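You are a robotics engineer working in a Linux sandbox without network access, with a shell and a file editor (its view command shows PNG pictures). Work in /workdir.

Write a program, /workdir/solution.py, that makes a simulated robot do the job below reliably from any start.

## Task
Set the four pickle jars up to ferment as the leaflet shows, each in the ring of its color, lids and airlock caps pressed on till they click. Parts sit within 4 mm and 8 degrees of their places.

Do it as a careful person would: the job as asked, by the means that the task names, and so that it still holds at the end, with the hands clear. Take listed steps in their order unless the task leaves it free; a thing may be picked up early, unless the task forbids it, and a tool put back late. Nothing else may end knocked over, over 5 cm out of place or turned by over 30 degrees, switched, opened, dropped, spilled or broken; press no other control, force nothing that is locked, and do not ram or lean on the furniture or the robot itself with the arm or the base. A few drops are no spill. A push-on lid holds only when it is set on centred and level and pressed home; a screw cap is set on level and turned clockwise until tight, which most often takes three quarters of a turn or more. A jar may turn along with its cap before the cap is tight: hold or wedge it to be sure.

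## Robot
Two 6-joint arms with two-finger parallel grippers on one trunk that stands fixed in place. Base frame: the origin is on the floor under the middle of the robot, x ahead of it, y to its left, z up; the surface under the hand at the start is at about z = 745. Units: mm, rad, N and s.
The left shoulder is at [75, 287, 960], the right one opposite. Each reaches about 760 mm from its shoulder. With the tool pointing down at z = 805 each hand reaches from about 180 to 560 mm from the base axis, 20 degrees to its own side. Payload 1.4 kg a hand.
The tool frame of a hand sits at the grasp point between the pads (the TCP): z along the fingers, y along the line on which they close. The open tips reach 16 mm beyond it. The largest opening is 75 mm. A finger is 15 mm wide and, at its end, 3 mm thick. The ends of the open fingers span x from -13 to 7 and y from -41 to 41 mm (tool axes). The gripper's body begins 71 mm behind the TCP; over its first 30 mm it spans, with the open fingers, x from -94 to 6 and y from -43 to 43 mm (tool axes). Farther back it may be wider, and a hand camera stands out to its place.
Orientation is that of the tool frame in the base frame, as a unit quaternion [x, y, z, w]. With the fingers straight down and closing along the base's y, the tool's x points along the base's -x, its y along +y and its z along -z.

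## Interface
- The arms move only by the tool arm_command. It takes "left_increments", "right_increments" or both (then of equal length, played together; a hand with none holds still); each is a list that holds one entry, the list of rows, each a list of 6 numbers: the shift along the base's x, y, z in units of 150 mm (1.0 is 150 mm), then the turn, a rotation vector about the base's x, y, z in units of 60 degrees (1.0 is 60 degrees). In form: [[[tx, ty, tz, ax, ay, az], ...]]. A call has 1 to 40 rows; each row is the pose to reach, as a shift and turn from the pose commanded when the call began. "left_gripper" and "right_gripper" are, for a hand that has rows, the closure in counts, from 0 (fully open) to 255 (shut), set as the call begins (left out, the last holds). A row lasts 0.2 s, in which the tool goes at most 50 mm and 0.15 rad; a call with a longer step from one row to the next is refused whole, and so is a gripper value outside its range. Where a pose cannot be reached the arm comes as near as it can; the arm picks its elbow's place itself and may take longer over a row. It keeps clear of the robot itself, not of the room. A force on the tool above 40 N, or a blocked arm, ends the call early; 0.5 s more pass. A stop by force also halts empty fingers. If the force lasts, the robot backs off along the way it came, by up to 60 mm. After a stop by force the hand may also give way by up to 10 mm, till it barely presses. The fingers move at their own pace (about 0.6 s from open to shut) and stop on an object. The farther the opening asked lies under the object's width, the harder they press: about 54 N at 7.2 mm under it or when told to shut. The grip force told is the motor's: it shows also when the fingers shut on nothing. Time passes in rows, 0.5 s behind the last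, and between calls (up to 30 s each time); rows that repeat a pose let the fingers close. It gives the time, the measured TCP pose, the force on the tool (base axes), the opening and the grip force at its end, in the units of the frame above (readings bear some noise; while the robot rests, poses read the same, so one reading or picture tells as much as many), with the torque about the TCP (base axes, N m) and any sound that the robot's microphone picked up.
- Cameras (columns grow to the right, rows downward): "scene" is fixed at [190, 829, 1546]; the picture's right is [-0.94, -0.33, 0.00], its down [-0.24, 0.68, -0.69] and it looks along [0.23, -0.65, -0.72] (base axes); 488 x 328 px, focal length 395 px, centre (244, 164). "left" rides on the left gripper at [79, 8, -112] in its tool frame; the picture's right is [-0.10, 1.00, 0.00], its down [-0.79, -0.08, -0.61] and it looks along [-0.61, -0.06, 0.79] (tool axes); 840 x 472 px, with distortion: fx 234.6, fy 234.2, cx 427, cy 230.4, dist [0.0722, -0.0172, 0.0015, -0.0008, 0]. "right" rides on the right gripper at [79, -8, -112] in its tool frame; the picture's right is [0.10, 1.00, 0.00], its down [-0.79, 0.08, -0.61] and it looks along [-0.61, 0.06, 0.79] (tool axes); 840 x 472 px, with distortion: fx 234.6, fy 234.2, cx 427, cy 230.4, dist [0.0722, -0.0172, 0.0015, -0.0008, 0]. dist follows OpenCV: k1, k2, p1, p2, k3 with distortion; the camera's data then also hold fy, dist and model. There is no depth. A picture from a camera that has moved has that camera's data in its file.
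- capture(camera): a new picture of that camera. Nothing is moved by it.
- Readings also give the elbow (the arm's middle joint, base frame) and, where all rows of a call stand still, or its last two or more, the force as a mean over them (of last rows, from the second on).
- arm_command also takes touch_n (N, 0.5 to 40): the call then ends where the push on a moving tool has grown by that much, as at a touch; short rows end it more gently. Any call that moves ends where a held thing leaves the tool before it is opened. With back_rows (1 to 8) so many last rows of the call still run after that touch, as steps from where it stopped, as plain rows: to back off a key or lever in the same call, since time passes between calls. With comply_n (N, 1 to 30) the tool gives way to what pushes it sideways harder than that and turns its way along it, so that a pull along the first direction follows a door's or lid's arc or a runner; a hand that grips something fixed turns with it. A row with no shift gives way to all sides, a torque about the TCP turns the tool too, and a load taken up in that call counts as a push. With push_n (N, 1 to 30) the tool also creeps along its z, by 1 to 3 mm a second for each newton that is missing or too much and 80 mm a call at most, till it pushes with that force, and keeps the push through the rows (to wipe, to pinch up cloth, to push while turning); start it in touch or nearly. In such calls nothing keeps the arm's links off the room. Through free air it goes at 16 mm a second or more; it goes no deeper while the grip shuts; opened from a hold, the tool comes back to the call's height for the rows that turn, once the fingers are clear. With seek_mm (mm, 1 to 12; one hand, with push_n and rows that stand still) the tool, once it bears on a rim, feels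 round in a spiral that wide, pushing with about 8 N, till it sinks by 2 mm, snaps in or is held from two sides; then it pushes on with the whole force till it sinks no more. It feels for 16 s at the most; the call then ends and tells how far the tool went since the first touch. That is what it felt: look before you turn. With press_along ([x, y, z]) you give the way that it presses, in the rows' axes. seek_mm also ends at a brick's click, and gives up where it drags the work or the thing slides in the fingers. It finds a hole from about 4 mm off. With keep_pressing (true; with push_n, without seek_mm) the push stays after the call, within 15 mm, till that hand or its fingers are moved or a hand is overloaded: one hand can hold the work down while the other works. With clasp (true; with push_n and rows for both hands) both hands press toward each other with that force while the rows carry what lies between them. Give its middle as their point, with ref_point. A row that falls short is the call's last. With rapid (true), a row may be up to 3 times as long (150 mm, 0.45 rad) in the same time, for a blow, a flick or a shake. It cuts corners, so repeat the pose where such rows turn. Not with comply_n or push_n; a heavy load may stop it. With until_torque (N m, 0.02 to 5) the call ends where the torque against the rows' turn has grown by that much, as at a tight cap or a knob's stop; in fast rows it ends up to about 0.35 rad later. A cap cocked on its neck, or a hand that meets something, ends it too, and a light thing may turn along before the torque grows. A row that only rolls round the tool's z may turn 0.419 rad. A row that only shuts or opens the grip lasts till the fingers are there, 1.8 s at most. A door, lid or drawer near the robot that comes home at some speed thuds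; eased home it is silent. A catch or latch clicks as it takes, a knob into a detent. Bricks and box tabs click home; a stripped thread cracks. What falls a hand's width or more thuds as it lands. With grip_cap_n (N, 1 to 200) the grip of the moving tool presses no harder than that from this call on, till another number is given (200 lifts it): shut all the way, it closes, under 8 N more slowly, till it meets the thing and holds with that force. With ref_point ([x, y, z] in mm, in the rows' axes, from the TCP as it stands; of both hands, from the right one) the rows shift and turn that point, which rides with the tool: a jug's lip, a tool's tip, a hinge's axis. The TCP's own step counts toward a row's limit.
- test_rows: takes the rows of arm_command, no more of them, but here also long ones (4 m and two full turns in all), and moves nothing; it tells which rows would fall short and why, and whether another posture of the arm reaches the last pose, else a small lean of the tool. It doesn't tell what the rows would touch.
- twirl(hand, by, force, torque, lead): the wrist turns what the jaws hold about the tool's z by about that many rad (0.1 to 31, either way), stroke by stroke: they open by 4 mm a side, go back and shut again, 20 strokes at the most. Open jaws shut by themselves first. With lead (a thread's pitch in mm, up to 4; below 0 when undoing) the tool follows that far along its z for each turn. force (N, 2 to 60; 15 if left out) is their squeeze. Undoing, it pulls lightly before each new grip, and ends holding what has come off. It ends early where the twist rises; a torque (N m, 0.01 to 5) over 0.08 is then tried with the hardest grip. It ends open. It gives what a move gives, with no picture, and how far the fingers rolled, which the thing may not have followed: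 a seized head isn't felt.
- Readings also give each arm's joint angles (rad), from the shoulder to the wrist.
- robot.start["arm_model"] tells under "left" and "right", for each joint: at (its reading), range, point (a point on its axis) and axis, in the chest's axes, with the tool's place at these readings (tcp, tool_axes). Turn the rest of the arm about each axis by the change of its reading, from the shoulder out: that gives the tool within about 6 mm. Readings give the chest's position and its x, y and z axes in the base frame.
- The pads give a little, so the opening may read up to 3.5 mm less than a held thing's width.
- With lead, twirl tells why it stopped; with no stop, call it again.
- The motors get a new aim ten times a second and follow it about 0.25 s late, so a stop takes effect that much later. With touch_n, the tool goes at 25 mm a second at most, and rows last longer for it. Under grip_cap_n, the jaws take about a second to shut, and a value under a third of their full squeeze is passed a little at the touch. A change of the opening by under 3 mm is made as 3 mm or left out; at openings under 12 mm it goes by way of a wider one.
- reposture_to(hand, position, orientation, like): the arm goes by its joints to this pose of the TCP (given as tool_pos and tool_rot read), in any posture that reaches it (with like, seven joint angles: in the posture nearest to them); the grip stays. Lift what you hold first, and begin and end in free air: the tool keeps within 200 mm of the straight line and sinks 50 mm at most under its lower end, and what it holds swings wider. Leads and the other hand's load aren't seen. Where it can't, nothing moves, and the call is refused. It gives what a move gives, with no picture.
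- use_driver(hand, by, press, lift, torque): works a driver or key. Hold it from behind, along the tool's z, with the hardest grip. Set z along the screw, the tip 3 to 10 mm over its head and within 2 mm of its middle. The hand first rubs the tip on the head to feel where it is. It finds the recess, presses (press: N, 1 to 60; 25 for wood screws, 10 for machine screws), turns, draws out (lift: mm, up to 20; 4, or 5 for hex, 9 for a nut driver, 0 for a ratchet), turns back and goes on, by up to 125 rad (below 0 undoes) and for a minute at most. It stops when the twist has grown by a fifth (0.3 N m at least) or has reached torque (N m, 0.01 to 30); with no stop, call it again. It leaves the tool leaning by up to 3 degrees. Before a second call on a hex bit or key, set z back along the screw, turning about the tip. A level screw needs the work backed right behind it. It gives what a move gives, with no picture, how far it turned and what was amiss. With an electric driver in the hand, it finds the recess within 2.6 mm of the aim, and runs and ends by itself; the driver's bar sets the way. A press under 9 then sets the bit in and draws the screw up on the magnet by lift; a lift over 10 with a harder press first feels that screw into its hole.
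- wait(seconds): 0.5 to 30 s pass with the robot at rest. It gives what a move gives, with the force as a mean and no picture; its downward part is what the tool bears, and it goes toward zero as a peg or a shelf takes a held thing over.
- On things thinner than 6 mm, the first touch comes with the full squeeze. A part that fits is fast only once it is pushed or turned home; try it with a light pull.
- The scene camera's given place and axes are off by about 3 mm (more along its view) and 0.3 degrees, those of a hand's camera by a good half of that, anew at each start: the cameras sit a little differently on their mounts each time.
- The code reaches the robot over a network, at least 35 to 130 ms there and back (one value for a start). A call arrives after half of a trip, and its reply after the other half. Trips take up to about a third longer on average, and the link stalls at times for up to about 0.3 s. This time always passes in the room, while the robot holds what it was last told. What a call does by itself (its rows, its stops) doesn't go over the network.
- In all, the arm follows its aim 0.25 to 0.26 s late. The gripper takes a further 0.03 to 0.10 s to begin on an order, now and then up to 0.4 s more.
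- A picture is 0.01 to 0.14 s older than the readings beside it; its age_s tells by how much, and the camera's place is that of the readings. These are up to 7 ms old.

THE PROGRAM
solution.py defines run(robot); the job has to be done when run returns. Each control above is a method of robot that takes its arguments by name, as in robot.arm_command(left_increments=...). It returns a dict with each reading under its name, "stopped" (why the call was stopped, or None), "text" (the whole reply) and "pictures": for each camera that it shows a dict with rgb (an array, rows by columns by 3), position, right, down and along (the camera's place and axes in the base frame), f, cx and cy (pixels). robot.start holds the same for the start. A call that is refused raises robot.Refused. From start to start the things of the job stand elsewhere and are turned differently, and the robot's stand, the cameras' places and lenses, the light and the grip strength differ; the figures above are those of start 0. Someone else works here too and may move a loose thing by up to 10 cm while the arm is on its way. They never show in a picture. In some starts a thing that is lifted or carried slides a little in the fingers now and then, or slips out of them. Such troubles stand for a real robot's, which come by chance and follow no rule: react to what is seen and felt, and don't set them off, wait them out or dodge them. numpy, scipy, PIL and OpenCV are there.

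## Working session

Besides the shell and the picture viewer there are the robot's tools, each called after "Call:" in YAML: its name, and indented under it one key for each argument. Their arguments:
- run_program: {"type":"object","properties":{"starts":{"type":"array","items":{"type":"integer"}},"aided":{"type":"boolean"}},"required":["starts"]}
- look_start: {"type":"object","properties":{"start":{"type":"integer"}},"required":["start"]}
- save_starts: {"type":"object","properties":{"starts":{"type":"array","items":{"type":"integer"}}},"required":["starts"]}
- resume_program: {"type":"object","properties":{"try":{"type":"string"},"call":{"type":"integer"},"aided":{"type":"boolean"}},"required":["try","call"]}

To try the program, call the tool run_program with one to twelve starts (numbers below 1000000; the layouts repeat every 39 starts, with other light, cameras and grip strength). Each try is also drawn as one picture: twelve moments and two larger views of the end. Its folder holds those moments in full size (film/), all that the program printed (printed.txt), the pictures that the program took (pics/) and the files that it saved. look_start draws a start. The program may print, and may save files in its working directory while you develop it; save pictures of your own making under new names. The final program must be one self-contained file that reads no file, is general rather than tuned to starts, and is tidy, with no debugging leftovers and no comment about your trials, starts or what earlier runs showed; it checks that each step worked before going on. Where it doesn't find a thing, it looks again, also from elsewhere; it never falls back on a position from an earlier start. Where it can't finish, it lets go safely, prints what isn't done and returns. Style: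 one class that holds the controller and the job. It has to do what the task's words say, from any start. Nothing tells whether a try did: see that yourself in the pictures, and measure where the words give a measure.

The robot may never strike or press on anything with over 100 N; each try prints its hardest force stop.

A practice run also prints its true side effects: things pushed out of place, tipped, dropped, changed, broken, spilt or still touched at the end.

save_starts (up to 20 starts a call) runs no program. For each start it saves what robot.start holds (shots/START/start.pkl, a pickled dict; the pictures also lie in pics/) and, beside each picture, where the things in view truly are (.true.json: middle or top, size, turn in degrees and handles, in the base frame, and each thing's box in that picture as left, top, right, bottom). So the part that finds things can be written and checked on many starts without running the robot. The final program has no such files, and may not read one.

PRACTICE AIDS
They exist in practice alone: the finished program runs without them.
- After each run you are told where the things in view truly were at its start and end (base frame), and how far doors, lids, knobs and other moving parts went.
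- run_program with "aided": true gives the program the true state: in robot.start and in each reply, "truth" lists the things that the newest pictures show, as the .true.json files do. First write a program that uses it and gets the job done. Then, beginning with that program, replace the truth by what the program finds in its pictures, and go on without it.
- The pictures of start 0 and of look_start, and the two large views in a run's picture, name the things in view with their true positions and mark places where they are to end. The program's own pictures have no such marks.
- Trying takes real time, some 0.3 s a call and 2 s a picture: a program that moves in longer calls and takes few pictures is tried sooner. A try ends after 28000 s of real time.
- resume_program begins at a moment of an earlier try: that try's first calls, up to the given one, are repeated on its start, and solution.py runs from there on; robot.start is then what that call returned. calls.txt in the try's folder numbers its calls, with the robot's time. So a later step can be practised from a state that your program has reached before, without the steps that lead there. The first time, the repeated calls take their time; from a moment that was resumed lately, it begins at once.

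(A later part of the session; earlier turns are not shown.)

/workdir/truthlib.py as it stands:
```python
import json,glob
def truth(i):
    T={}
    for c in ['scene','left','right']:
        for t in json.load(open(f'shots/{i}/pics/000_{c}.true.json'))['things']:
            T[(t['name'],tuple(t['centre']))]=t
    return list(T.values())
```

```bash
cd /workdir && cat src/20_calib.py src/30_shapes.py src/40_fit.py
```

```text
# ------------------------------------------------------------------------------- calibration
# An arm's error model holds, in this order: the joints' zero offsets, their sag under gravity,
# and the shift and turn of the camera on its mount and of the arm on its stand.

BACKLASH = np.array([0.0024, 0.0014, 0.0007, 0.001, 0.0022, 0.0015])
ERROR_MEAN = np.r_[0, 0.003, 0.006, 0.005, 0, 0, 0, 0.0008, 0, 0.005, 0.015, 0,
                   -0.7, 0.3, -1.5, 0, 0, 0, 0, 0, -4, 0, -0.02, 0]
ERROR_SPREAD = np.r_[0.018, 0.009, 0.011, 0.04, 0.03, 0.05, 1e-6, 0.0005, 0.0008, 0.003, 0.007, 1e-6,
                     1.5, 1.3, 1.8, 0.003, 0.003, 0.001, 1.2, 0.7, 2.5, 0.004, 0.009, 0.001]
VIEW_SPREAD = np.array([0.35] * 3 + [0.0012] * 3)


def gravity_torque(hand, q):
    """Rough torque (N m) that the arm's own weight puts on each joint."""
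    steps = np.asarray(q)[..., None, :] + np.vstack([np.zeros(6), 1e-4 * np.eye(6)])
    shoulder, elbow, knuckle, wrist, _, r = chain(hand, steps)
    energy = 0.00981 * (0.5 * shoulder + 1.2 * elbow + 0.7 * knuckle + 1.35 * wrist + 63 * r[..., 2])[..., 2]
    return (energy[..., :1] - energy[..., 1:]) / 1e-4


def joint_error(hand, error, q, lag):
    return error[:6] + error[6:12] * gravity_torque(hand, q) - BACKLASH * np.tanh(lag / 0.005)


def true_pose(hand, error, q, lag=0.0):
    """Where the tool truly is when the motors read q and trail their command by lag."""
    p, r = forward(hand, q + joint_error(hand, error, q, lag))
    stand = rot(error[21:24])
    return arm_base(hand) + error[18:21] + apply(stand, p - arm_base(hand)), stand @ r


def motor_angles(hand, error, p, r):
    """The motor readings at which the tool truly has these poses."""
    stand = rot(error[21:24]).T
    q = inverse(hand, arm_base(hand) + apply(stand, p - arm_base(hand) - error[18:21]), stand @ r)
    return q - joint_error(hand, error, q - error[:6], 0.0)


def camera_pose(view, error):
    """A picture's true camera pose, from the pose that the readings gave for it."""
    p0, r0 = forward(view.hand, view.q)
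    p, r = true_pose(view.hand, error, view.q, view.lag)
    return (p + r @ (r0.T @ (view.told[0] - p0) + error[12:15]),
            r @ rot(error[15:18]) @ r0.T @ view.told[1])


def feature_tracks(views):
    """Texture points seen in three or more views: view index, point index, image coordinates."""
    sift = cv2.SIFT_create(1500, contrastThreshold=0.015, enable_precise_upscale=True)
    places, looks = [], []
    for view in views:
        keys, look = sift.detectAndCompute(cv2.cvtColor(view.rgb, cv2.COLOR_RGB2GRAY), view.free)
        places.append(unproject(view, [key.pt for key in keys]))
        looks.append(np.sqrt(look / look.sum(1, keepdims=True)))
    first = np.cumsum([0] + [len(p) for p in places])
    links = []
    for i, j in itertools.combinations(range(len(views)), 2):
        alike = looks[i] @ looks[j].T
        a, b = np.arange(len(alike)), alike.argmax(1)
        mutual, best = alike.argmax(0)[b] == a, alike[a, b]
        alike[a, b] = 0
        a = np.flatnonzero(mutual & (1 - best < 0.64 * (1 - alike.max(1))))
        if len(a) >= 20:
            inlier = cv2.findEssentialMat(places[i][a], places[j][b[a]], np.eye(3), cv2.USAC_MAGSAC,
                                          0.999, 1 / views[i].focal[0])[1]
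            if inlier is not None and inlier.sum() >= 20:
                a = a[inlier[:, 0] > 0]
                links.append(np.c_[first[i] + a, first[j] + b[a]])
    links = np.vstack(links)
    graph = sparse.coo_matrix((np.ones(len(links)), links.T), (first[-1], first[-1]))
    track = sparse.csgraph.connected_components(graph, directed=False)[1]
    owner = np.repeat(np.arange(len(views)), np.diff(first))
    size = np.bincount(track)
    distinct = np.bincount(np.unique(np.c_[track, owner], axis=0)[:, 0])
    keep = ((size >= 3) & (size == distinct))[track]
    return owner[keep], np.unique(track[keep], return_inverse=True)[1], np.vstack(places)[keep]


def sum_by(index, values, count):
    total = np.zeros((count,) + values.shape[1:])
    np.add.at(total, index, values)
    return total


def error_slope(view, error):
    """How a picture's camera shifts and turns with each figure of its arm's error model."""
    p, r = camera_pose(view, error)
    nudged = [camera_pose(view, error + step) for step in 1e-6 * np.eye(len(error))]
    slope = np.array([np.r_[p1 - p, rotvec(r1 @ r.T)] for p1, r1 in nudged]).T / 1e-6
    return np.hstack([slope, 0 * slope] if view.hand == "left" else [0 * slope, slope])


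def calibrate(views):
    """Bundle adjustment of both arms' error models over pictures of the still room.

    Corrects the views. Returns the models, a root of their covariance, the texture points and
    the median miss in pixels.
    """
    seen_by, point, seen_at = feature_tracks(views)
    count, n, size = point.max() + 1, len(views), len(ERROR_MEAN)
    mean = np.r_[ERROR_MEAN, ERROR_MEAN, np.zeros(6 * n)]
    spread = np.r_[ERROR_SPREAD, ERROR_SPREAD, np.tile(VIEW_SPREAD, n)]
    state = mean.copy()
    errors = {"left": state[:size], "right": state[size:2 * size]}
    gain = views[0].focal[0] / (1 + np.sum(seen_at**2, 1))**0.25

    def cameras():
        positions, rotations, slope = [], [], np.zeros((6 * n, len(state)))
        slope[:, 2 * size:] = np.eye(6 * n)
        for k, view in enumerate(views):
            error, slack = errors[view.hand], state[2 * size + 6 * k:][:6]
            p, r = camera_pose(view, error)
            slope[6 * k:6 * k + 6, :2 * size] = error_slope(view, error)
            positions.append(p + slack[:3])
            rotations.append(rot(slack[3:]) @ r)
        return np.array(positions)[seen_by], np.array(rotations)[seen_by], slope

    for step, scale in enumerate([30, 20, 12, 8, 5, 3, 3, 2, 2, 1.5, 1.5, 1.5, 1.5, 1.5]):
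        origin, axes, slope = cameras()
        if step in (0, 3, 6):
            ray = unit(apply(axes, np.c_[seen_at, np.ones(len(point))]))
            across = np.eye(3) - ray[:, :, None] * ray[:, None, :]
            points = apply(np.linalg.pinv(sum_by(point, across, count)), sum_by(point, apply(across, origin), count))
        arm = points[point] - origin
        local = apply(axes.transpose(0, 2, 1), arm)
        depth = np.maximum(local[:, 2:], 20)
        miss = (local[:, :2] / depth - seen_at) * gain[:, None]
        weight = (local[:, 2] > 20) / (1 + (norm(miss) / scale)**2) / 0.5
        by_local = np.concatenate([np.broadcast_to(np.eye(2), (len(point), 2, 2)),
                                   -(local[:, :2] / depth)[..., None]], 2)
        by_point = (by_local * (gain * weight / depth[:, 0])[:, None, None]) @ axes.transpose(0, 2, 1)
        by_camera = np.concatenate([-by_point, np.cross(by_point, arm[:, None])], 2)
        residual = miss * weight[:, None]
        point_h = sum_by(point, by_point.transpose(0, 2, 1) @ by_point, count)
        point_g = sum_by(point, apply(by_point.transpose(0, 2, 1), residual), count)
        point_h += np.eye(3) / (30 + 0.3 * norm(points - [400, 0, 900]))[:, None, None]**2
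        mixed = np.zeros((n, 6, count, 3))
        mixed[seen_by, :, point] = by_camera.transpose(0, 2, 1) @ by_point
        point_inverse = np.linalg.inv(point_h)
        reduce = np.einsum("aipj,pjk->aipk", mixed, point_inverse).reshape(6 * n, -1)
        mixed = mixed.reshape(6 * n, -1)
        h = sparse.block_diag(list(sum_by(seen_by, by_camera.transpose(0, 2, 1) @ by_camera, n))).toarray()
        g = sum_by(seen_by, apply(by_camera.transpose(0, 2, 1), residual), n).ravel()
        h, g, slope = h - reduce @ mixed.T, g - reduce @ point_g.ravel(), slope * spread
        covariance = np.linalg.inv(slope.T @ h @ slope + np.eye(len(state)))
        change = -covariance @ (slope.T @ g + (state - mean) / spread)
        state += change * spread
        points -= apply(point_inverse, point_g + (mixed.T @ slope @ change).reshape(-1, 3))
    sound = np.bincount(point, norm(miss) < 1, count) >= 3
    for view, slack in zip(views, state[2 * size:].reshape(-1, 6)):
        p, r = camera_pose(view, errors[view.hand])
        view.position, view.rotation = p + slack[:3], rot(slack[3:]) @ r
    doubt = spread[:2 * size, None] * np.linalg.cholesky(covariance[:2 * size, :2 * size])
    return Record(errors=errors, doubt=doubt, points=points[sound], miss=np.median(norm(miss)))


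# ------------------------------------------------------------------------------------ shapes
# A block is an upright prism with rounded corners and perhaps a bore: its middle x and y, half
# sides, corner radius, bore radius, low and high. Blocks take up room. Convex solids, given by
# 14 planes (outward normal and offset), hide what lies behind them. Circles (x, y, radius,
# height) and walls (blocks) show as edges in a picture. All are in the thing's own frame.


def drum(radius, low, high, bore=-1e4, at=(0, 0)):
    return (*at, 0, 0, radius, bore, low, high)


def box(x, y, z):
    return (np.mean(x), np.mean(y), np.ptp(x) / 2, np.ptp(y) / 2, 0, -1e4, min(z), max(z))


def drum_solids(drums):
    around = np.arange(12) * np.pi / 6
    normals = np.c_[np.cos(around), np.sin(around)]
    planes = np.zeros((len(drums), 14, 4))
    planes[:, :12, :2] = normals
    planes[:, :12, 3] = -drums[:, :2] @ normals.T - 0.966 * drums[:, 4:5]
    planes[:, 12:, 2] = [-1, 1]
    planes[:, 12:, 3] = drums[:, 6:] * [1, -1]
    return planes


def shape(blocks, opaque=(), circles=(), walls=(), top=None):
    """The figures of a kind of thing; extent and span are its reach from its foot and its middle."""
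    blocks = np.array(blocks, float)
    reach, height = norm(np.abs(blocks[:, :2]) + blocks[:, 2:4]) + blocks[:, 4], blocks[:, 7].max()
    corners = np.array([(-1, -1, 1), (1, -1, 1), (1, 1, 1), (-1, 1, 1)]) * top if top else np.zeros((0, 3))
    return Record(blocks=blocks, solids=drum_solids(np.reshape(opaque, (-1, 8))), walls=np.reshape(walls, (-1, 8)),
                  circles=[(0, 0, *circle)[-4:] for circle in circles], corners=corners, height=height,
                  radius=blocks[:, 4].max(), extent=np.hypot(reach.max(), np.abs(blocks[:, 6:]).max()),
                  span=np.hypot(reach.max(), height / 2))


RING_PLACES = {"green": (-50, 50), "orange": (50, 50), "purple": (-50, -50), "yellow": (50, -50)}
RINGS = [drum(38.8, 15, 35, 32, at) for at in RING_PLACES.values()]
SOCKETS = [drum(12.5, 10, 28, at=(x, -95)) for x in (-105, -35, 35, 105)]
PLANK = box((-140, 140), (-135, 135), (0, 10))
SHAPES = {
    "caddy": shape(RINGS + [box((-100, 100), (-100, 100), (0, 15))], RINGS,
                   [(*at, 38.8, height) for at in RING_PLACES.values() for height in (15.2, 35)], RINGS),
    "board": shape([PLANK], top=(140, 135, 10)),
    "rack": shape(SOCKETS + [PLANK], SOCKETS, [(*socket[:2], 12.5, height) for socket in SOCKETS
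                                               for height in (10.2, 28)], SOCKETS, (140, 135, 10)),
    "jar": shape([drum(30, 0, 66), drum(30, 66, 85, 27), drum(26, 85, 98, 24)], [drum(27.4, 0, 65.5)],
                 [(30, 2), (27.5, 65.5), (25.5, 98)], [drum(29.5, 3, 78), drum(25.7, 88, 97)]),
    "weight": shape([drum(22, 0, 8), drum(7.5, 8, 26)], [drum(21.7, 0.4, 7.7), drum(7.3, 8, 23.3)],
                    [(21.7, 0.4), (21.8, 7.7), (7.6, 23.3)], [drum(21.8, 0, 8), drum(7.3, 9, 23)]),
    "lid": shape([drum(30, 0, 13), drum(12.7, 13, 26)], [drum(29.6, 0, 13), drum(12.4, 13, 26)],
                 [(29.6, 0), (30, 13), (12.4, 13.3), (12.6, 26)], [drum(30, 0, 13), drum(12.6, 13, 26)]),
    "airlock": shape([drum(4.5, 0, 18), drum(15, 18, 60)], [],
                     [(14.7, 60), (8.9, 49.3)], [drum(14.8, 20, 59), drum(4.7, 0, 15), drum(9, 26, 48)]),
    "cap": shape([drum(18, 0, 12)], [drum(17.5, 0.6, 11.4)], [(17.7, 0.6), (17.5, 11.4)], [drum(17.6, 0, 11.7)]),
}
PARTS = ("jar", "weight", "lid", "airlock", "cap")


def thing_at(kind, p, r=np.eye(3), **more):
    """A thing of a kind, with its foot at p and its axis along the z of rotation r."""
    return Record(kind=kind, shape=SHAPES[kind], p=np.array(p, float), r=r, **more)


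def obstacle(blocks, p=np.zeros(3), r=np.eye(3)):
    return Record(kind="obstacle", shape=shape(blocks), p=p, r=r)


def distance(points, thing, limit=70.0):
    """The signed distance of points from a thing, up to the limit."""
    blocks, result = thing.shape.blocks, np.full(len(points), limit)
    reach = blocks[:, 2:4] + blocks[:, 4:5]
    low = np.r_[(blocks[:, :2] - reach).min(0), blocks[:, 6].min()] - limit
    high = np.r_[(blocks[:, :2] + reach).max(0), blocks[:, 7].max()] + limit
    x, y, z = thing.r.T @ points.T - (thing.r.T @ thing.p)[:, None]
    near = np.flatnonzero((z < high[2]) & (x > low[0]) & (x < high[0]) & (y > low[1]) & (y < high[1]) & (z > low[2]))
    x, y, z = x[near], y[near], z[near]
    for at_x, at_y, half_x, half_y, radius, bore, bottom, top in blocks:
        out = corner(np.abs(x - at_x) - half_x, np.abs(y - at_y) - half_y)
        gap = corner(np.maximum(out - radius, bore - out), np.maximum(bottom - z, z - top))
        result[near] = np.minimum(result[near], gap)
    return result


def corner(a, b):
    """The signed distance from the corner of two square faces, given the distances from each."""
    return np.sqrt(np.maximum(a, 0)**2 + np.maximum(b, 0)**2) + np.minimum(np.maximum(a, b), 0)


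def rim_points(kind):
    """Points round the edges and walls of a part, in its own frame."""
    a = np.arange(10) * np.pi / 5
    return np.vstack([np.c_[radius * np.cos(a), radius * np.sin(a), np.full(10, height)]
                      for *_, radius, _, low, high in SHAPES[kind].blocks
                      for height in np.linspace(low, high, 2 + int((high - low) / 25))])


def placed(solids, p, r):
    normals = solids[..., :3] @ r.T
    return np.concatenate([normals, solids[..., 3:] - normals @ p[:, None]], -1)


def blocked(origin, points, solids):
    """Which points are hidden from the origin by any of the solids."""
    start = solids[..., :3] @ origin + solids[..., 3]
    rise = np.tensordot(points - origin, solids[..., :3], (1, 2))
    cross = -start / np.where(np.abs(rise) < 1e-9, 1e-9, rise)
    enter = np.where(rise <= -1e-9, cross, 0).max(-1)
    leave = np.where(rise > -1e-9, cross, 1).min(-1)
    return (enter < np.minimum(leave, 1)).any(-1)


# The hand is made of lofts: stacks of rectangles (z, x from, x to, y from, y to) in the tool frame.

FINGER = np.array([(16, -4, 4, 0, 2.5), (0, -13, 5, 0, 5.5), (-20, -31, 6, 0, 12), (-38, -56, 6, 0, 18),
                   (-52, -90, 6, 0, 24), (-71, -90, 6, 0, 27)])
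CAMERA = np.array([79.0, 0.0, -112.0])


def hand_lofts(hand, opening):
    """The camera, its stalk, the gripper's neck and body, and the two fingers."""
    y, finger = 8 * SIDE[hand], FINGER + [0, 0, 0, opening / 2, opening / 2]
    return [np.array(loft, float) for loft in (
        [(-109, 74, 97, y - 10, y + 10), (-132, 74, 97, y - 10, y + 10)],
        [(-120, -16, 74, y - 6, y + 6), (-132, -16, 74, y - 6, y + 6)],
        [(-90, -98, -16, -30, 30), (-190, -74, -16, -30, 30)],
        [(-59, -94, 6, -43, 43), (-90, -94, 6, -46, 46)],
        finger, finger[:, [0, 1, 2, 4, 3]] * [1, 1, 1, -1, -1])]


def loft_solids(lofts, grow):
    near, far = np.vstack([loft[:-1] for loft in lofts]), np.vstack([loft[1:] for loft in lofts])
    slope, sign = (far - near)[:, 1:] / (far - near)[:, :1], np.array([-1, 1, -1, 1])
    planes = np.zeros((len(near), 6, 4))
    planes[:, range(6), [0, 0, 1, 1, 2, 2]] = [*sign, 1, -1]
    planes[:, :4, 2] = -sign * slope
    planes[:, :, 3] = np.c_[-sign * (near[:, 1:] - slope * near[:, :1]), -near[:, 0], far[:, 0]] - grow
    return planes[:, np.arange(14) % 6]


@functools.cache
def hand_points(hand, opening):
    """Points on the hand's skin, closest together at the fingertips."""
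    points = []
    for loft in hand_lofts(hand, opening):
        levels = [z for z in (16, 11, 6, 0, -6, -13, -20, -29, -38, -120, -155) if loft[-1, 0] < z < loft[0, 0]]
        for z in {*levels, *loft[:, 0]}:
            x0, x1, y0, y1 = (np.interp(-z, -loft[:, 0], column) for column in loft.T[1:])
            step = min(9 + (16 - z) / 4, 26)
            xs, ys = (np.linspace(a, b, 1 + int(np.ceil((b - a) / step))) for a, b in ((x0, x1), (y0, y1)))
            points += [(x, y, z) for x in xs for y in ys if x in (x0, x1) or y in (y0, y1)]
    return np.array(points)


def links(hand, q):
    """The arm's links as rods: their ends and radii."""
    shoulder, elbow, knuckle, wrist, _, r = chain(hand, q)
    across = unit(np.cross(elbow - shoulder, knuckle - elbow))
    motor = wrist + 80 * unit(np.cross(wrist - knuckle, across))
    return [(shoulder, elbow, 45), (elbow, knuckle, 42), (knuckle, wrist, 40), (wrist, motor, 36)]


def arm_points(arm, q, opening, load):
    """Points of the arm, hand and load (tool frame) at each set of angles, and each one's radius."""
    p, r = true_pose(arm.hand, arm.error, q)
    skin = np.vstack([hand_points(arm.hand, round(opening)), load])
    points, radii = [p[:, None] + skin @ r.transpose(0, 2, 1)], [np.clip(-skin[:, 2] / 25 - 0.5, 0, 4)]
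    shares = [0.8, 1], np.arange(1, 8) / 7, [0.5, 1], [0.5, 1]
    for (start, end, radius), share in zip(links(arm.hand, q), shares):
        points.append(start[:, None] + (end - start)[:, None] * np.array(share)[:, None])
        radii.append(np.full(len(share), radius))
    return np.concatenate(points, 1), np.concatenate(radii)


def arm_obstacles(arm, q, opening):
    blocks = [box((min(a[1], b[1]), max(a[2], b[2])), (min(a[3], b[3]), max(a[4], b[4])), (a[0], b[0]))
              for loft in hand_lofts(arm.hand, opening) for a, b in zip(loft, loft[1:])]
    return [obstacle(blocks, *true_pose(arm.hand, arm.error, q))] + [
        obstacle([drum(radius, -radius, norm(end - start) + radius)], start, align(UP, end - start))
        for start, end, radius in links(arm.hand, q)]


# --------------------------------------------------------------------------- contour fitting
# A thing is a record with its kind, its foot p and its rotation r, whose z is its axis. A twist
# is a shift and a turn about the thing's middle.

VIEW_SLACK = np.array([0.6] * 3 + [0.003] * 3)


def middle(thing):
    return thing.p + thing.r[:, 2] * thing.shape.height / 2


def twisted(thing, twist):
    centre, r = middle(thing), rot(twist[3:])
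    return Record(**{**vars(thing), "p": centre + twist[:3] + r @ (thing.p - centre), "r": r @ thing.r})


def move_to(thing, pose):
    thing.p, thing.r = pose.p, pose.r


def outline(thing, eye):
    """Points on a thing's edges as seen from the eye, each with the step to its neighbour."""
    figure, eye = thing.shape, thing.r.T @ (eye - thing.p)
    points, steps = [], []
    for x, y, radius, height in figure.circles:
        count = int(12 + 1.2 * radius)
        a = np.arange(count) * 2 * np.pi / count
        points.append(np.c_[x + radius * np.cos(a), y + radius * np.sin(a), np.full(count, height)])
        steps.append(np.c_[-np.sin(a), np.cos(a), 0 * a] * 2 * np.pi * radius / count)
    for x, y, _, _, radius, _, low, high in figure.walls:
        count = max(2, int((high - low) / 3))
        half = np.arccos(min(1, radius / np.hypot(eye[0] - x, eye[1] - y)))
        for a in np.arctan2(eye[1] - y, eye[0] - x) + np.array([-half, half]):
            heights = low + (high - low) * (np.arange(count) + 0.5) / count
            points.append(np.c_[np.tile([x + radius * np.cos(a), y + radius * np.sin(a)], (count, 1)), heights])
            steps.append(np.tile(UP * (high - low) / count, (count, 1)))
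    for start, end in zip(figure.corners, np.roll(figure.corners, 1, 0)):
        points.append(np.linspace(start, end, 42)[1:-1])
        steps.append(np.tile((end - start) / 41, (40, 1)))
    points, steps = np.vstack(points), np.vstack(steps)
    shown = ~blocked(eye, points, figure.solids + [0, 0, 0, 0.2])
    return points[shown] @ thing.r.T + thing.p, steps[shown] @ thing.r.T


def edge_marks(thing, view, reach, solids):
    """The picture's edges within reach (mm) across the thing's outline, or None if out of view.

    For each outline point: how its place across the edge (px) changes with a twist, the offsets
    and strengths of the edges near it, and its weight.
    """
    points, steps = outline(thing, view.position)
    pixels, depth = project(view, points)
    limit = np.array(view.rgb.shape[1::-1])
    keep = (depth > 40) & ((pixels > 3) & (pixels < limit - 4)).all(1)
    if keep.sum() >= 8:
        keep[keep] = ~blocked(view.position, points[keep], solids)
    if keep.sum() < 8:
        return None
    points, steps, pixels = points[keep], steps[keep], pixels[keep]
    slope = (project(view, points[:, None] + 0.1 * np.eye(3))[0] - pixels[:, None]) / 0.1
    along = apply(slope.transpose(0, 2, 1), steps)
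    tangent = unit(along)
    normal = tangent[:, ::-1] * [1, -1]
    shift = apply(slope, normal)
    width = np.ceil(min(3 + reach * np.median(norm(shift)), 40))
    offsets = np.arange(-width - 1, width + 1.1, 0.5)
    profile = 0
    for side in (-1.3, 0, 1.3):
        grid = ((pixels + side * tangent)[:, None] + offsets[:, None] * normal[:, None]).astype(np.float32)
        profile = profile + cv2.remap(view.smooth, grid, None, cv2.INTER_LINEAR, borderMode=cv2.BORDER_REPLICATE) / 3
    step = norm(profile[:, 3:] - profile[:, :-3]) / 1.5
    left, mid, right = step[:, :-2], step[:, 1:-1], step[:, 2:]
    peak = np.where((mid > left) & (mid >= right), mid, 0)
    where = offsets[2:-3] + 0.25 + 0.25 * (left - right) / np.minimum(left - 2 * mid + right, -1e-6)
    order = np.argsort(-peak, 1)[:, :int(2 + width / 2)]
    peak, where = np.take_along_axis(peak, order, 1), np.take_along_axis(where, order, 1)
    level = view.edge_level + 0.15 * peak[:, :1]
    return Record(slope=np.hstack([shift, np.cross(points - middle(thing), shift)]), where=where * (peak > 0),
                  strength=peak**2 / (peak**2 + level**2), weight=np.minimum(norm(along) / 3, 1),
                  width=width, pixels=pixels, normal=normal, view=view)


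def edge_support(marks, offsets, blur):
    """How well offsets (px, one row for each outline point) are backed by edges: 0 to 1."""
    near = np.exp(-0.5 * ((offsets[..., None] - marks.where[:, None]) / blur)**2)
    return (near * marks.strength[:, None]).max(-1)


def search_twist(marks, spread, random):
    """The twist that puts most of the outline on edges, by a narrowing random search."""
    grid = np.arange(-42, 42.1, 0.5)
    slope = np.vstack([m.slope for m in marks]) @ spread
    weight = np.concatenate([m.weight for m in marks])
    rows = (np.arange(len(slope)) * len(grid))[:, None]
    size = spread.shape[1]
    best, cloud = np.zeros((1, size)), random.normal(size=(1200, size))
    for blur, keep, shrink in ((1.8, 30, 0.35), (1.3, 12, 0.15), (0.9, 6, 0.06), (0.9, 1, 0)):
        table = np.vstack([edge_support(m, grid[None], blur) for m in marks]).astype(np.float32)
        cloud = np.vstack([best, cloud])
        cell = np.clip(slope @ cloud.T * 2 + 84.5, 0, len(grid) - 1).astype(np.int32)
        score = weight @ table.ravel()[rows + cell] / weight.sum() - 0.004 * np.sum(cloud**2, 1)
        best = cloud[np.argsort(-score)[:keep]]
        cloud = np.repeat(best, 480 // keep, 0) + shrink * random.normal(size=(480 // keep * keep, size))
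    return spread @ best[0]


def camera_design(marks, thing):
    """How the outline's offsets change with a shift and a turn of the camera."""
    shift, spin = marks.slope[:, :3], marks.slope[:, 3:]
    return -np.hstack([shift, spin + np.cross(middle(thing) - marks.view.position, shift)])


def cover(thing, view, others):
    """The solids of the hands, and of those other things that may hide this one in a view."""
    sight, solids = middle(thing) - view.position, [view.hands]
    for other in others:
        offset = middle(other) - view.position
        aside = offset - sight * np.clip(offset @ sight / (sight @ sight), 0, 1)
        if other is not thing and norm(aside) < other.shape.span + thing.shape.span:
            solids.append(placed(other.shape.solids, other.p, other.r))
    return np.concatenate(solids)


def all_marks(thing, views, reach, others):
    """The edges near a thing's outline in each view that shows it past the hands and other things."""
    marks = [edge_marks(thing, view, reach, cover(thing, view, others)) for view in views]
    return [m for m in marks if m is not None]


def support(marks):
    """The share of an outline that lies on edges, and how much outline there is."""
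    total = sum(m.weight.sum() for m in marks)
    return sum(m.weight @ edge_support(m, np.zeros((1, 1)), 0.9)[:, 0] for m in marks) / (total + 1), total


def spread_of(thing, shift, lift, tilt):
    """Twists for a unit normal: shifts sideways and up (mm), and a part's tilts or a base's turn (rad)."""
    turns = thing.r[:, :2] if thing.kind in PARTS else thing.r[:, 2:]
    return linalg.block_diag(np.diag([shift, shift, lift]), tilt * turns)


def search(thing, views, spread, others):
    """The thing moved, within about twice the spread, to where its outline fits best."""
    reach = 2.5 * (np.abs(spread[:3]).max() + np.abs(spread[3:]).max() * thing.shape.height / 2)
    marks = all_marks(thing, views, reach, others)
    return twisted(thing, search_twist(marks, spread, np.random.default_rng(0))) if marks else thing


def adjust(things, spreads, views, others, priors=None, calibration=None):
    """Robust least squares on the poses of things and the slack of the views, in place.

    Each thing is drawn to its prior pose within its spread. With a calibration, the arms' error
    models are corrected as well. Returns each thing's support.
    """
    shared = len(calibration.doubt) if calibration else 0
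    slacks = [np.c_[error_slope(view, calibration.errors[view.hand]) @ calibration.doubt, np.diag(VIEW_SPREAD)]
              if calibration else np.diag(VIEW_SLACK) for view in views]
    own = [np.r_[:shared, shared + 6 * k:shared + 6 * k + 6] for k in range(len(views))]
    first = np.cumsum([shared + 6 * len(views)] + [spread.shape[1] for spread in spreads])
    prior, groups = np.zeros(first[-1]), []
    for thing, spread, at, old in zip(things, spreads, first, priors or things):
        back = np.r_[middle(old) - middle(thing), rotvec(align(thing.r[:, 2], old.r[:, 2]))]
        prior[at:at + spread.shape[1]] = np.linalg.lstsq(spread, back)[0]
        for marks in all_marks(thing, views, 2, others + things):
            k = next(k for k, view in enumerate(views) if view is marks.view)
            groups.append((marks, np.r_[own[k], at:at + spread.shape[1]],
                           np.hstack([camera_design(marks, thing) @ slacks[k], marks.slope @ spread])))
    state = np.zeros(len(prior))
    for blur in (1.5, 1.2, 1.0, 0.8, 0.7, 0.7):
        h, g = np.eye(len(state)), prior.copy()
        for marks, index, design in groups:
            near = np.exp(-0.5 * (((design @ state[index])[:, None] - marks.where) / blur)**2) * marks.strength
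            total = near.sum(1)
            weight = marks.weight * total / (total + 0.25) / (0.6 + blur)**2
            h[np.ix_(index, index)] += design.T @ (design * weight[:, None])
            g[index] += design.T @ (weight * (near * marks.where).sum(1) / (total + 1e-9))
        state = np.linalg.solve(h, g)
    for view, slack, index in zip(views, slacks, own):
        change = slack @ state[index]
        view.position, view.rotation = view.position + change[:3], rot(change[3:]) @ view.rotation
    for thing, spread, at in zip(things, spreads, first):
        move_to(thing, twisted(thing, spread @ state[at:at + spread.shape[1]]))
    if calibration:
        for error, change in zip(calibration.errors.values(), np.split(calibration.doubt @ state[:shared], 2)):
            error += change
    return [support(all_marks(thing, views, 1, others + things)) for thing in things]
```

```bash
cd /workdir && cat src/50_find.py t24.py tl.py
```

```text
# ------------------------------------------------------------------------------ finding things
# Each pixel is shared out among tints by how near it is to their sample colours.

PALETTE = {
    "table": [(207, 155, 113), (188, 134, 87), (133, 86, 50), (193, 141, 96)],
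    "board": [(224, 200, 145), (185, 163, 112), (237, 213, 154)],
    "caddy": [(104, 66, 50), (100, 58, 37), (153, 113, 97)],
    "mint": [(111, 136, 111), (133, 151, 121)],
    "white": [(123, 108, 81), (244, 251, 279)],
    "black": [(22, 17, 13), (95, 90, 85)],
    "grey": [(117, 104, 83), (126, 120, 104), (119, 109, 91)],
    "red": [(229, 73, 58), (271, 185, 161), (199, 91, 70), (108, 14, 7)],
    "green": [(104, 101, 54), (163, 167, 118), (133, 175, 107), (25, 41, 9)],
    "orange": [(192, 104, 53), (261, 198, 111), (253, 176, 63), (163, 65, 13)],
    "purple": [(154, 75, 94), (86, 52, 43), (78, 21, 53), (172, 131, 134), (162, 99, 170)],
    "yellow": [(172, 148, 78), (90, 62, 6), (178, 145, 52), (254, 254, 166)],
}
# For each kind of part: its tints, the heights at which it shows, and rings (radius, height) inside it.
LOOKS = {
    "jar": ("", (778, 800, 815), [(25, 6), (25, 25), (25, 45), (25, 64), (12, 64)]),
    "weight": ("mint", (755, 764), [(20, 1.5), (20, 7), (6, 14), (6, 23)]),
    "lid": ("white black", (758, 768), [(28, 3), (28, 12), (20, 12), (11, 24)]),
    "airlock": ("grey white", (762, 775, 792), [(2, 3), (2, 11), (12, 21), (12, 33), (12, 46), (12, 57)]),
    "cap": ("red", (754, 764), [(16, 1.5), (16, 11), (8, 6)]),
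}
CELL = 4.0
GRID = np.stack(np.meshgrid(np.arange(150, 900, CELL), np.arange(-760, 760, CELL), indexing="ij"), -1)


@functools.cache
def tint_table():
    """The share of each tint for every colour of 6 bits a channel."""
    def feature(rgb):
        return np.float32(np.log(np.add(rgb, 12.0)) @ [[12, 0, 4 / 3], [-12, 10, 4 / 3], [0, -10, 4 / 3]])

    colours = feature(np.indices((64, 64, 64)).reshape(3, -1).T * 4 + 1.5)
    near = np.array([functools.reduce(np.logaddexp, (-np.sum((colours - sample)**2, 1) for sample in feature(samples)))
                     for samples in PALETTE.values()]).T
    near = np.exp(near - near.max(1, keepdims=True))
    return near / near.sum(1, keepdims=True)


@functools.cache
def tints(names):
    """For every colour, the joint share of the named tints."""
    return tint_table()[:, [list(PALETTE).index(name) for name in names.split()]].sum(1)


def clear_of_hands(view):
    """A mask of the picture in which neither hand shows."""
    height, width = view.rgb.shape[:2]
    pixels = np.mgrid[4:height:8, 4:width:8][::-1].reshape(2, -1).T
    rays = np.c_[unproject(view, pixels), np.ones(len(pixels))] @ view.rotation.T
    hidden = blocked(view.position, view.position + 900 * rays, view.hands).reshape(height // 8, -1)
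    return np.uint8(cv2.resize(np.float32(hidden), (width, height)) < 0.02)


def colour_votes(views, points, table, group=()):
    """What a colour table says of points, as a mean over the views and over the group's axes.

    Also returns how well they are seen: 1 for each view from 300 mm.
    """
    total, seen = 0, 0
    for view in views:
        pixels, depth = project(view, points)
        inside = np.clip(pixels, 0, np.subtract(view.rgb.shape[1::-1], 1))
        u, v = np.moveaxis(np.rint(inside).astype(int), -1, 0)
        weight = np.float32((depth > 40) * (inside == pixels).all(-1) * view.free[v, u]
                            * 300**2 / np.maximum(np.sum((points - view.position)**2, -1), 200**2))
        share = table[view.colours[v, u]]
        total = total + np.sum(share.T * weight.T, tuple(-1 - axis for axis in group)).T
        seen = seen + weight.sum(group)
    count = np.prod([points.shape[axis] for axis in group])
    return (total.T / (seen.T + 0.1 * count)).T, seen / count


def tint_maps(views, height):
    """For each tint, its share in each cell of the grid at this height."""
    shares = colour_votes(views, np.dstack([GRID, np.full(GRID.shape[:2], height)]), tint_table())[0]
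    return dict(zip(PALETTE, np.moveaxis(np.float32(shares), -1, 0)))


def patch(x, y):
    """Points that fill a rectangle."""
    return np.mgrid[x[0] + 1:x[1]:2, y[0] + 1:y[1]:2].reshape(2, -1).T


def best_place(kind, layers, yaws):
    """A thing on the table, placed so that each layer's points gather the most from its map."""
    best, reach = None, int(max(norm(points).max() for points, _ in layers) / CELL) + 2
    for yaw in np.radians(yaws):
        score = 0
        for points, values in layers:
            kernel = np.zeros((2 * reach + 1,) * 2, np.float32)
            np.add.at(kernel, tuple(np.rint(points @ turn(2, yaw)[:2, :2].T / CELL + reach).astype(int).T), 1)
            score = score + cv2.filter2D(values, -1, kernel / len(points), borderType=cv2.BORDER_CONSTANT)
        if not best or score.max() > best.score:
            best = thing_at(kind, [*GRID.reshape(-1, 2)[score.argmax()], TABLE], turn(2, yaw), score=score.max())
    return best


def settle(thing, views, others, spreads):
    """Fits a thing's outline by searches of narrowing spread."""
    for spread in spreads:
        move_to(thing, search(thing, views, spread_of(thing, *spread), others))
    return thing


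def evidence(thing, views, others):
    """How much more of a thing's outline lies on edges than chance would have it."""
    share, total = support(all_marks(thing, views, 1, others))
    return (share - 0.4) * total


def find_caddy(views):
    shares, around = tint_maps(views, TABLE + 35), SPINS[:, :2, 0] * 35.5
    caddy = best_place("caddy", [(around + at, shares[colour]) for colour, at in RING_PLACES.items()], range(0, 360, 4))
    return settle(caddy, views, [], [(3, 3, 0.02), (1.5, 1.5, 0.01)]) if caddy.score > 1 else None


def find_boards(views):
    """The plain board and the one with the sockets."""
    shares, boards = tint_maps(views, BOARD), []
    light = shares["board"] - shares["table"] - shares["caddy"]
    inside, around = patch((-140, 140), (-135, 135)), patch((-156, 156), (-151, 151))
    for _ in range(2):
        board = best_place("board", [(inside, 3 * light), (around, -2 * light)], range(0, 180, 3))
        light[(np.abs((GRID - board.p[:2]) @ board.r[:2, :2]) < 140).all(-1)] = -1
        ways = [settle(thing_at(kind, board.p, board.r @ turn(2, k * np.pi / 2)), views, [],
                       [(3, 2, 0.02), (1.5, 1, 0.01)]) for kind, count in (("board", 2), ("rack", 4))
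                for k in range(count)]
        boards.append(max(ways, key=lambda way: evidence(way, views, [])))
    return boards


def find_table(views):
    """The cells of the table top, and the leaflet that leans back from it."""
    shares = tint_maps(views, TABLE)
    wood = ndimage.label(ndimage.binary_opening(shares["table"] + shares["board"] > 0.55, iterations=4))[0]
    cells = np.argwhere(wood == np.bincount(wood[wood > 0]).argmax())[:, ::-1].astype(np.int32)
    top = cv2.fillConvexPoly(np.zeros(wood.shape, np.uint8), cv2.convexHull(cells), 1) > 0
    paper = shares["white"] + shares["grey"] - shares["table"]
    edge = best_place("board", [(patch((0, 24), (-208, 208)), paper * (GRID[..., 0] > 520)),
                                (patch((-24, 0), (-230, 230)), -paper)], range(-45, 46, 3))
    behind = ((GRID - edge.p[:2]) @ edge.r[:2, :2] * [-1, 1] < [10, 225]).all(-1) & (
        (GRID - edge.p[:2]) @ edge.r[:2, 1] > -225)
    return top & ~behind, obstacle([box((-6, 200), (-225, 225), (-100, 320))], edge.p, edge.r @ turn(1, 0.54))


def ground_heights(grounds):
    """For each cell of the grid, the height of what a part would come to rest on."""
    heights = np.full(GRID.shape[:2], TABLE)
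    for ground in grounds:
        for top in np.unique(ground.shape.blocks[:, 7]) + ground.p[2]:
            points = np.c_[GRID.reshape(-1, 2), np.full(heights.size, top - 3)]
            np.maximum(heights, top, where=distance(points, ground, 1.0).reshape(heights.shape) < -1.5, out=heights)
    return heights


def cell_of(points):
    index = np.clip(np.rint((points[..., :2] - GRID[0, 0]) / CELL), 0, np.subtract(GRID.shape[:2], 1))
    return tuple(np.moveaxis(index.astype(int), -1, 0))


def core_points(kind):
    return np.vstack([np.c_[radius * SPINS[k % 2 * 2::4, :2, 0], np.full(9, height)]
                      for k, (radius, height) in enumerate(LOOKS[kind][2])])


def resting_poses(kind, tint, views, near, heights):
    """The likeliest ways for a part to rest near a place, by its colour: parts, the best first."""
    figure, core, rim = SHAPES[kind], core_points(kind), rim_points(kind)
    tilts = {"jar": (18, 65, 90), "airlock": (65, 90)}.get(kind, (14, 26, 140))
    r = np.array([np.eye(3), turn(1, np.pi)] + [spin @ turn(1, np.radians(tilt)) for tilt in tilts
                                                for spin in SPINS[::2 if 60 < tilt < 100 else 4]])
    centres = np.tile(near, (len(r), 1))
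    for step, keep in ((figure.span / 4, 24), (figure.span / 9, 14), (figure.span / 20, 14)):
        feet = centres[:, None] + step * (np.indices((3, 3)).reshape(2, -1).T - 1) - apply(r, core.mean(0))[:, None, :2]
        feet = np.dstack([feet, np.zeros(feet.shape[:2])])
        edges = feet[:, :, None] + (rim @ r.transpose(0, 2, 1))[:, None]
        feet[..., 2] = (heights[cell_of(edges)] - edges[..., 2]).max(-1)
        score = colour_votes(views, feet[:, :, None] + (core @ r.transpose(0, 2, 1))[:, None], tints(tint), (2,))[0]
        order = np.argsort(-score.max(1) - (r[:, 2, 2] > 0.999))[:keep]
        r, feet, score = r[order], feet[order, score.argmax(1)[order]], score.max(1)[order]
        centres = (feet + apply(r, core.mean(0)))[:, :2]
    return [thing_at(kind, feet[k], r[k], tint=tint, match=score[k]) for k in np.argsort(-score)]


def fit_part(kind, tint, views, near, heights, others):
    """The part near a place, in the pose that its colour and its outline bear out best, or None."""
    views = sorted(views, key=lambda view: -colour_votes([view], np.array([[*near, 770.0]]), tints(tint))[1][0])[:9]
    poses, tried = resting_poses(kind, tint, views, near, heights), []
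    if poses[0].match < 0.3:
        return None
    for pose in sorted(poses, key=lambda pose: pose.r[2, 2] < 0.999):
        if pose.match > 0.8 * poses[0].match and len(tried) < 6 and all(
                angle_between(pose.r[:, 2], other.r[:, 2]) > 0.2 for other in tried):
            settle(pose, views, others, [(2.5, 2, 0.1), (1.2, 1.2, 0.04)])
            pose.match = colour_votes(views, core_points(kind) @ pose.r.T + pose.p, tints(tint), (0,))[0]
            pose.score = evidence(pose, views, others) * pose.match
            tried.append(pose)
    best = max(tried, key=lambda pose: pose.score)
    best.support, best.outline = support(all_marks(best, views, 1, others))
    return best if best.match > 0.3 and best.support > 0.45 else None


def find_parts(wanted, views, area, heights, known):
    """Up to the wanted number of parts of each kind and tint, in the area and apart from known things."""
    maps, found = functools.cache(lambda height: tint_maps(views, height)), []
    for (kind, tint), count in wanted.items():
        blur = SHAPES[kind].radius / CELL / 2
        strength = area * np.max([ndimage.gaussian_filter(sum(maps(height)[name] for name in tint.split()), blur)
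                                  for height in LOOKS[kind][1]], 0)
        fits = []
        for _ in range(count + 3):
            for part in known + found + fits:
                if part.kind in PARTS:
                    points = np.c_[GRID.reshape(-1, 2), np.full(area.size, middle(part)[2])]
                    strength[distance(points, part, 9.0).reshape(area.shape) < 8] = 0
            near = GRID.reshape(-1, 2)[strength.argmax()]
            if strength.max() < (0.25 if len(fits) < count else 0.9 * min(part.strength for part in fits)):
                break
            part = fit_part(kind, tint, views, near, heights, known + found + fits)
            if part and all(norm(middle(part) - middle(other)) > 22 for other in known + found + fits
                            if other.kind in PARTS):
                part.strength = strength.max()
                fits.append(part)
            strength[norm(GRID - near) < 1.3 * SHAPES[kind].radius] = 0
        found += sorted(fits, key=lambda part: -part.match * (part.support - 0.3))[:count]
    return found


def anchor(things, views, heights, calibration):
    """Corrects the calibration with the things' outlines and with what stands flat on the ground."""
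    for _ in range(2):
        priors, spreads = [], []
        for thing in things:
            ground = heights[cell_of(thing.p)] if thing.kind in PARTS else TABLE
            flat = thing.kind not in PARTS or (thing.r[2, 2] > 0.997 and abs(thing.p[2] - ground) < 2.5)
            priors.append(thing_at(thing.kind, [*thing.p[:2], ground]) if flat else thing)
            spreads.append(spread_of(thing, 8, 0.4 if flat else 5, 0.01 if flat and thing.kind in PARTS else 0.05))
        adjust(things, spreads, views, [], priors, calibration)


from tl import *
from truthlib import truth
WANT={('lid','white black'):4,('cap','red'):4,('weight','mint'):4,**{('jar',c):1 for c in RING_PLACES},('airlock','grey white'):4}
def mosaic(V,things,top,leaf,k=1.5):
    x=np.arange(850,200,-k);y=np.arange(700,-700,-k);P=np.stack(np.broadcast_arrays(x[:,None],y[None],760.),-1);A=0;W=1e-6
    for v in V:
        uv,d=project(v,P);uv=uv.astype(np.float32);w=(d>0)*cv2.remap(v.free,uv,None,0)*(300/norm(P-v.position))**6
        A=A+cv2.remap(v.rgb,uv,None,1)*w[...,None];W=W+w
    im=(A/W[...,None]).astype(np.uint8)[...,::-1].copy();im[~top[cell_of(P)]]//=2
    for t in things:
        for p in outline(t,t.p+[1,0,1e4])[0]: cv2.circle(im,(int((700-p[1])/k),int((850-p[0])/k)),0,(255,0,0),-1)
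    a,b=[leaf.p+leaf.r[:,1]*s for s in(-225,225)];cv2.line(im,(int((700-a[1])/k),int((850-a[0])/k)),(int((700-b[1])/k),int((850-b[0])/k)),(0,255,0))
    return im
def world(run):
    V,cal=survey(run);t=[time.time()]
    cad=find_caddy(V);t+=[time.time()];B=find_boards(V);t+=[time.time()]
    anchor([cad]+B,V,None,cal);top,leaf=find_table(V);H=ground_heights([cad]+B);t+=[time.time()]
    P=find_parts(WANT,V,top,H,[cad]+B);t+=[time.time()];anchor([cad]+B+P,V,H,cal);t+=[time.time()]
    print(run,'t',np.diff(t).round(1),'caddy %.2f'%cad.score,[(b.kind,round(support(all_marks(b,V,1,P))[0],2)) for b in B],'n',len(P))
    return V,cal,cad,B,P,top,leaf
if __name__=='__main__':
  for s in sys.argv[1:]:
    run='019_start'+s;V,cal,cad,B,P,top,leaf=world(run);T=truth(int(s))
    pickle.dump((cal,cad,B,P,top,leaf,[(v.position,v.rotation) for v in V]),open(f'runs/{run}/world.pkl','wb'))
    A=np.array([t['centre'] for t in T[1:]]);M=np.array([middle(p) for p in P]);j=norm(A[:,None]-M).argmin(1);ok=norm(A-M[j])<30
    z=A[:,0]+1j*A[:,1];w=M[j,0]+1j*M[j,1];c=np.polyfit(z[ok],w[ok],1);res=np.abs(np.polyval(c,z)-w)
    print('  ',' '.join(f"{t['name'].split()[-1][:3]}:{r:.1f},{M[k,2]-t['centre'][2]:.0f},{np.degrees(np.arccos(P[k].r[2,2])):.0f}/{t['tilt']}" for t,r,k in zip(T[1:],res,j) if r>2 or abs(np.degrees(np.arccos(P[k].r[2,2]))-t['tilt'])>3 or t['tilt']>40))
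    print('  ',' '.join(f"{p.kind[0]}{p.match*100:.0f}/{p.support*100:.0f}" for p in P))
    cv2.imwrite(f'v/m{s}.png',mosaic(V,[cad]+B+P,top,leaf))
# offline helpers
import pickle,time,sys
from core import *
np.set_printoptions(precision=2,suppress=True,linewidth=200)
def mkview(l,lag=0.):
    p=l['pic'];h=l['h'];R=np.array([p['right'],p['down'],p['along']]).T;u,_,v=np.linalg.svd(R);R=u@v
    free=np.full(p['rgb'].shape[:2],255,np.uint8)
    poly=np.array([[350,180],[505,180],[640,305],[590,410],[560,472],[320,472],[285,410],[220,310]])
    cv2.fillPoly(free,[poly],0)
    return Record(hand=h,q=np.delete(l['r'][h+'_joint angles'],2),lag=lag,rgb=p['rgb'],told=(np.array(p['position']),R),position=np.array(p['position']),rotation=R,focal=np.array([p['f'],p['fy']]),centre=np.array([p['cx'],p['cy']]),dist=np.array(p['dist']),free=free,opening=l['r'][h+'_grip_width'],reading=l['r'])
def loadviews(run):
    log=pickle.load(open(f'/workdir/runs/{run}/log.pkl','rb'));V=[];qc={}
    for l in log:
        if l['kind']=='move': qc[l['h']]=l['qc']
        else:
            v=mkview(l); v.lag=qc[l['h']]-v.q if l['h'] in qc else 0.; V.append(v)
    return V
def setposes(V,err,slack=None):
    for k,v in enumerate(V):
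        v.position,v.rotation=camera_pose(v,err.reshape(2,-1)[int(v.hand=='right')])
        if slack is not None and k<len(slack): v.position=v.position+slack[k,:3];v.rotation=rot(slack[k,3:])@v.rotation
def prep(V):
    for v in V:
        v.smooth=cv2.GaussianBlur(v.rgb.astype(np.float32),(0,0),0.6); v.edge_level=5.; v.colours=(np.int32(cv2.GaussianBlur(v.rgb,(0,0),.8)>>2)@np.int32([4096,64,1])); v.free=clear_of_hands(v)
def thing(kind,centre,yaw=0,axis=UP):
    r=align(UP,unit(axis))@turn(2,np.radians(yaw))
    return thing_at(kind,np.array(centre,float)-r[:,2]*SHAPES[kind].height/2,r)
def draw(things,view,box=None,s=4,col=(0,255,0)):
    pts=[outline(t,view.position)[0] for t in things];uv,d=project(view,np.vstack(pts));uv=uv[d>0]
    if box is None:
        c=project(view,middle(things[0]))[0];w=max(np.abs(project(view,pts[0])[0]-c).max()*1.25,12)
    else: c,w=box
    S=s if s>20 else int(2*w*s);k=S/(2*w)
    M=np.array([[-k,0,S/2+k*c[0]],[0,-k,S/2+k*c[1]]])
    im=cv2.warpAffine(view.rgb[...,::-1].copy(),M,(S,S),flags=cv2.INTER_CUBIC)
    for u in uv@M[:,:2].T+M[:,2]:
        if 0<=u[0]<S and 0<=u[1]<S: cv2.circle(im,(int(u[0]*8),int(u[1]*8)),8,col,-1,cv2.LINE_AA,3)
    return im
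def sheet(ims,n,name='v/a.png'):
    ims=list(ims);ims+=[ims[0]*0]*(-len(ims)%n)
    cv2.imwrite('/workdir/'+name,np.vstack([np.hstack(ims[i:i+n]) for i in range(0,len(ims),n)]))

def survey(run):
    import os
    f=f'/workdir/runs/{run}/cal.pkl'
    if os.path.exists(f): V,cal=pickle.load(open(f,'rb'))
    else:
        V=pickle.load(open(f'/workdir/runs/{run}/views.pkl','rb'))
        for v in V: v.free=clear_of_hands(v)
        cal=calibrate(V);print(run,'median',cal.miss,len(cal.points))
        pickle.dump((V,cal),open(f,'wb'))
    prep(V);return V,cal
```

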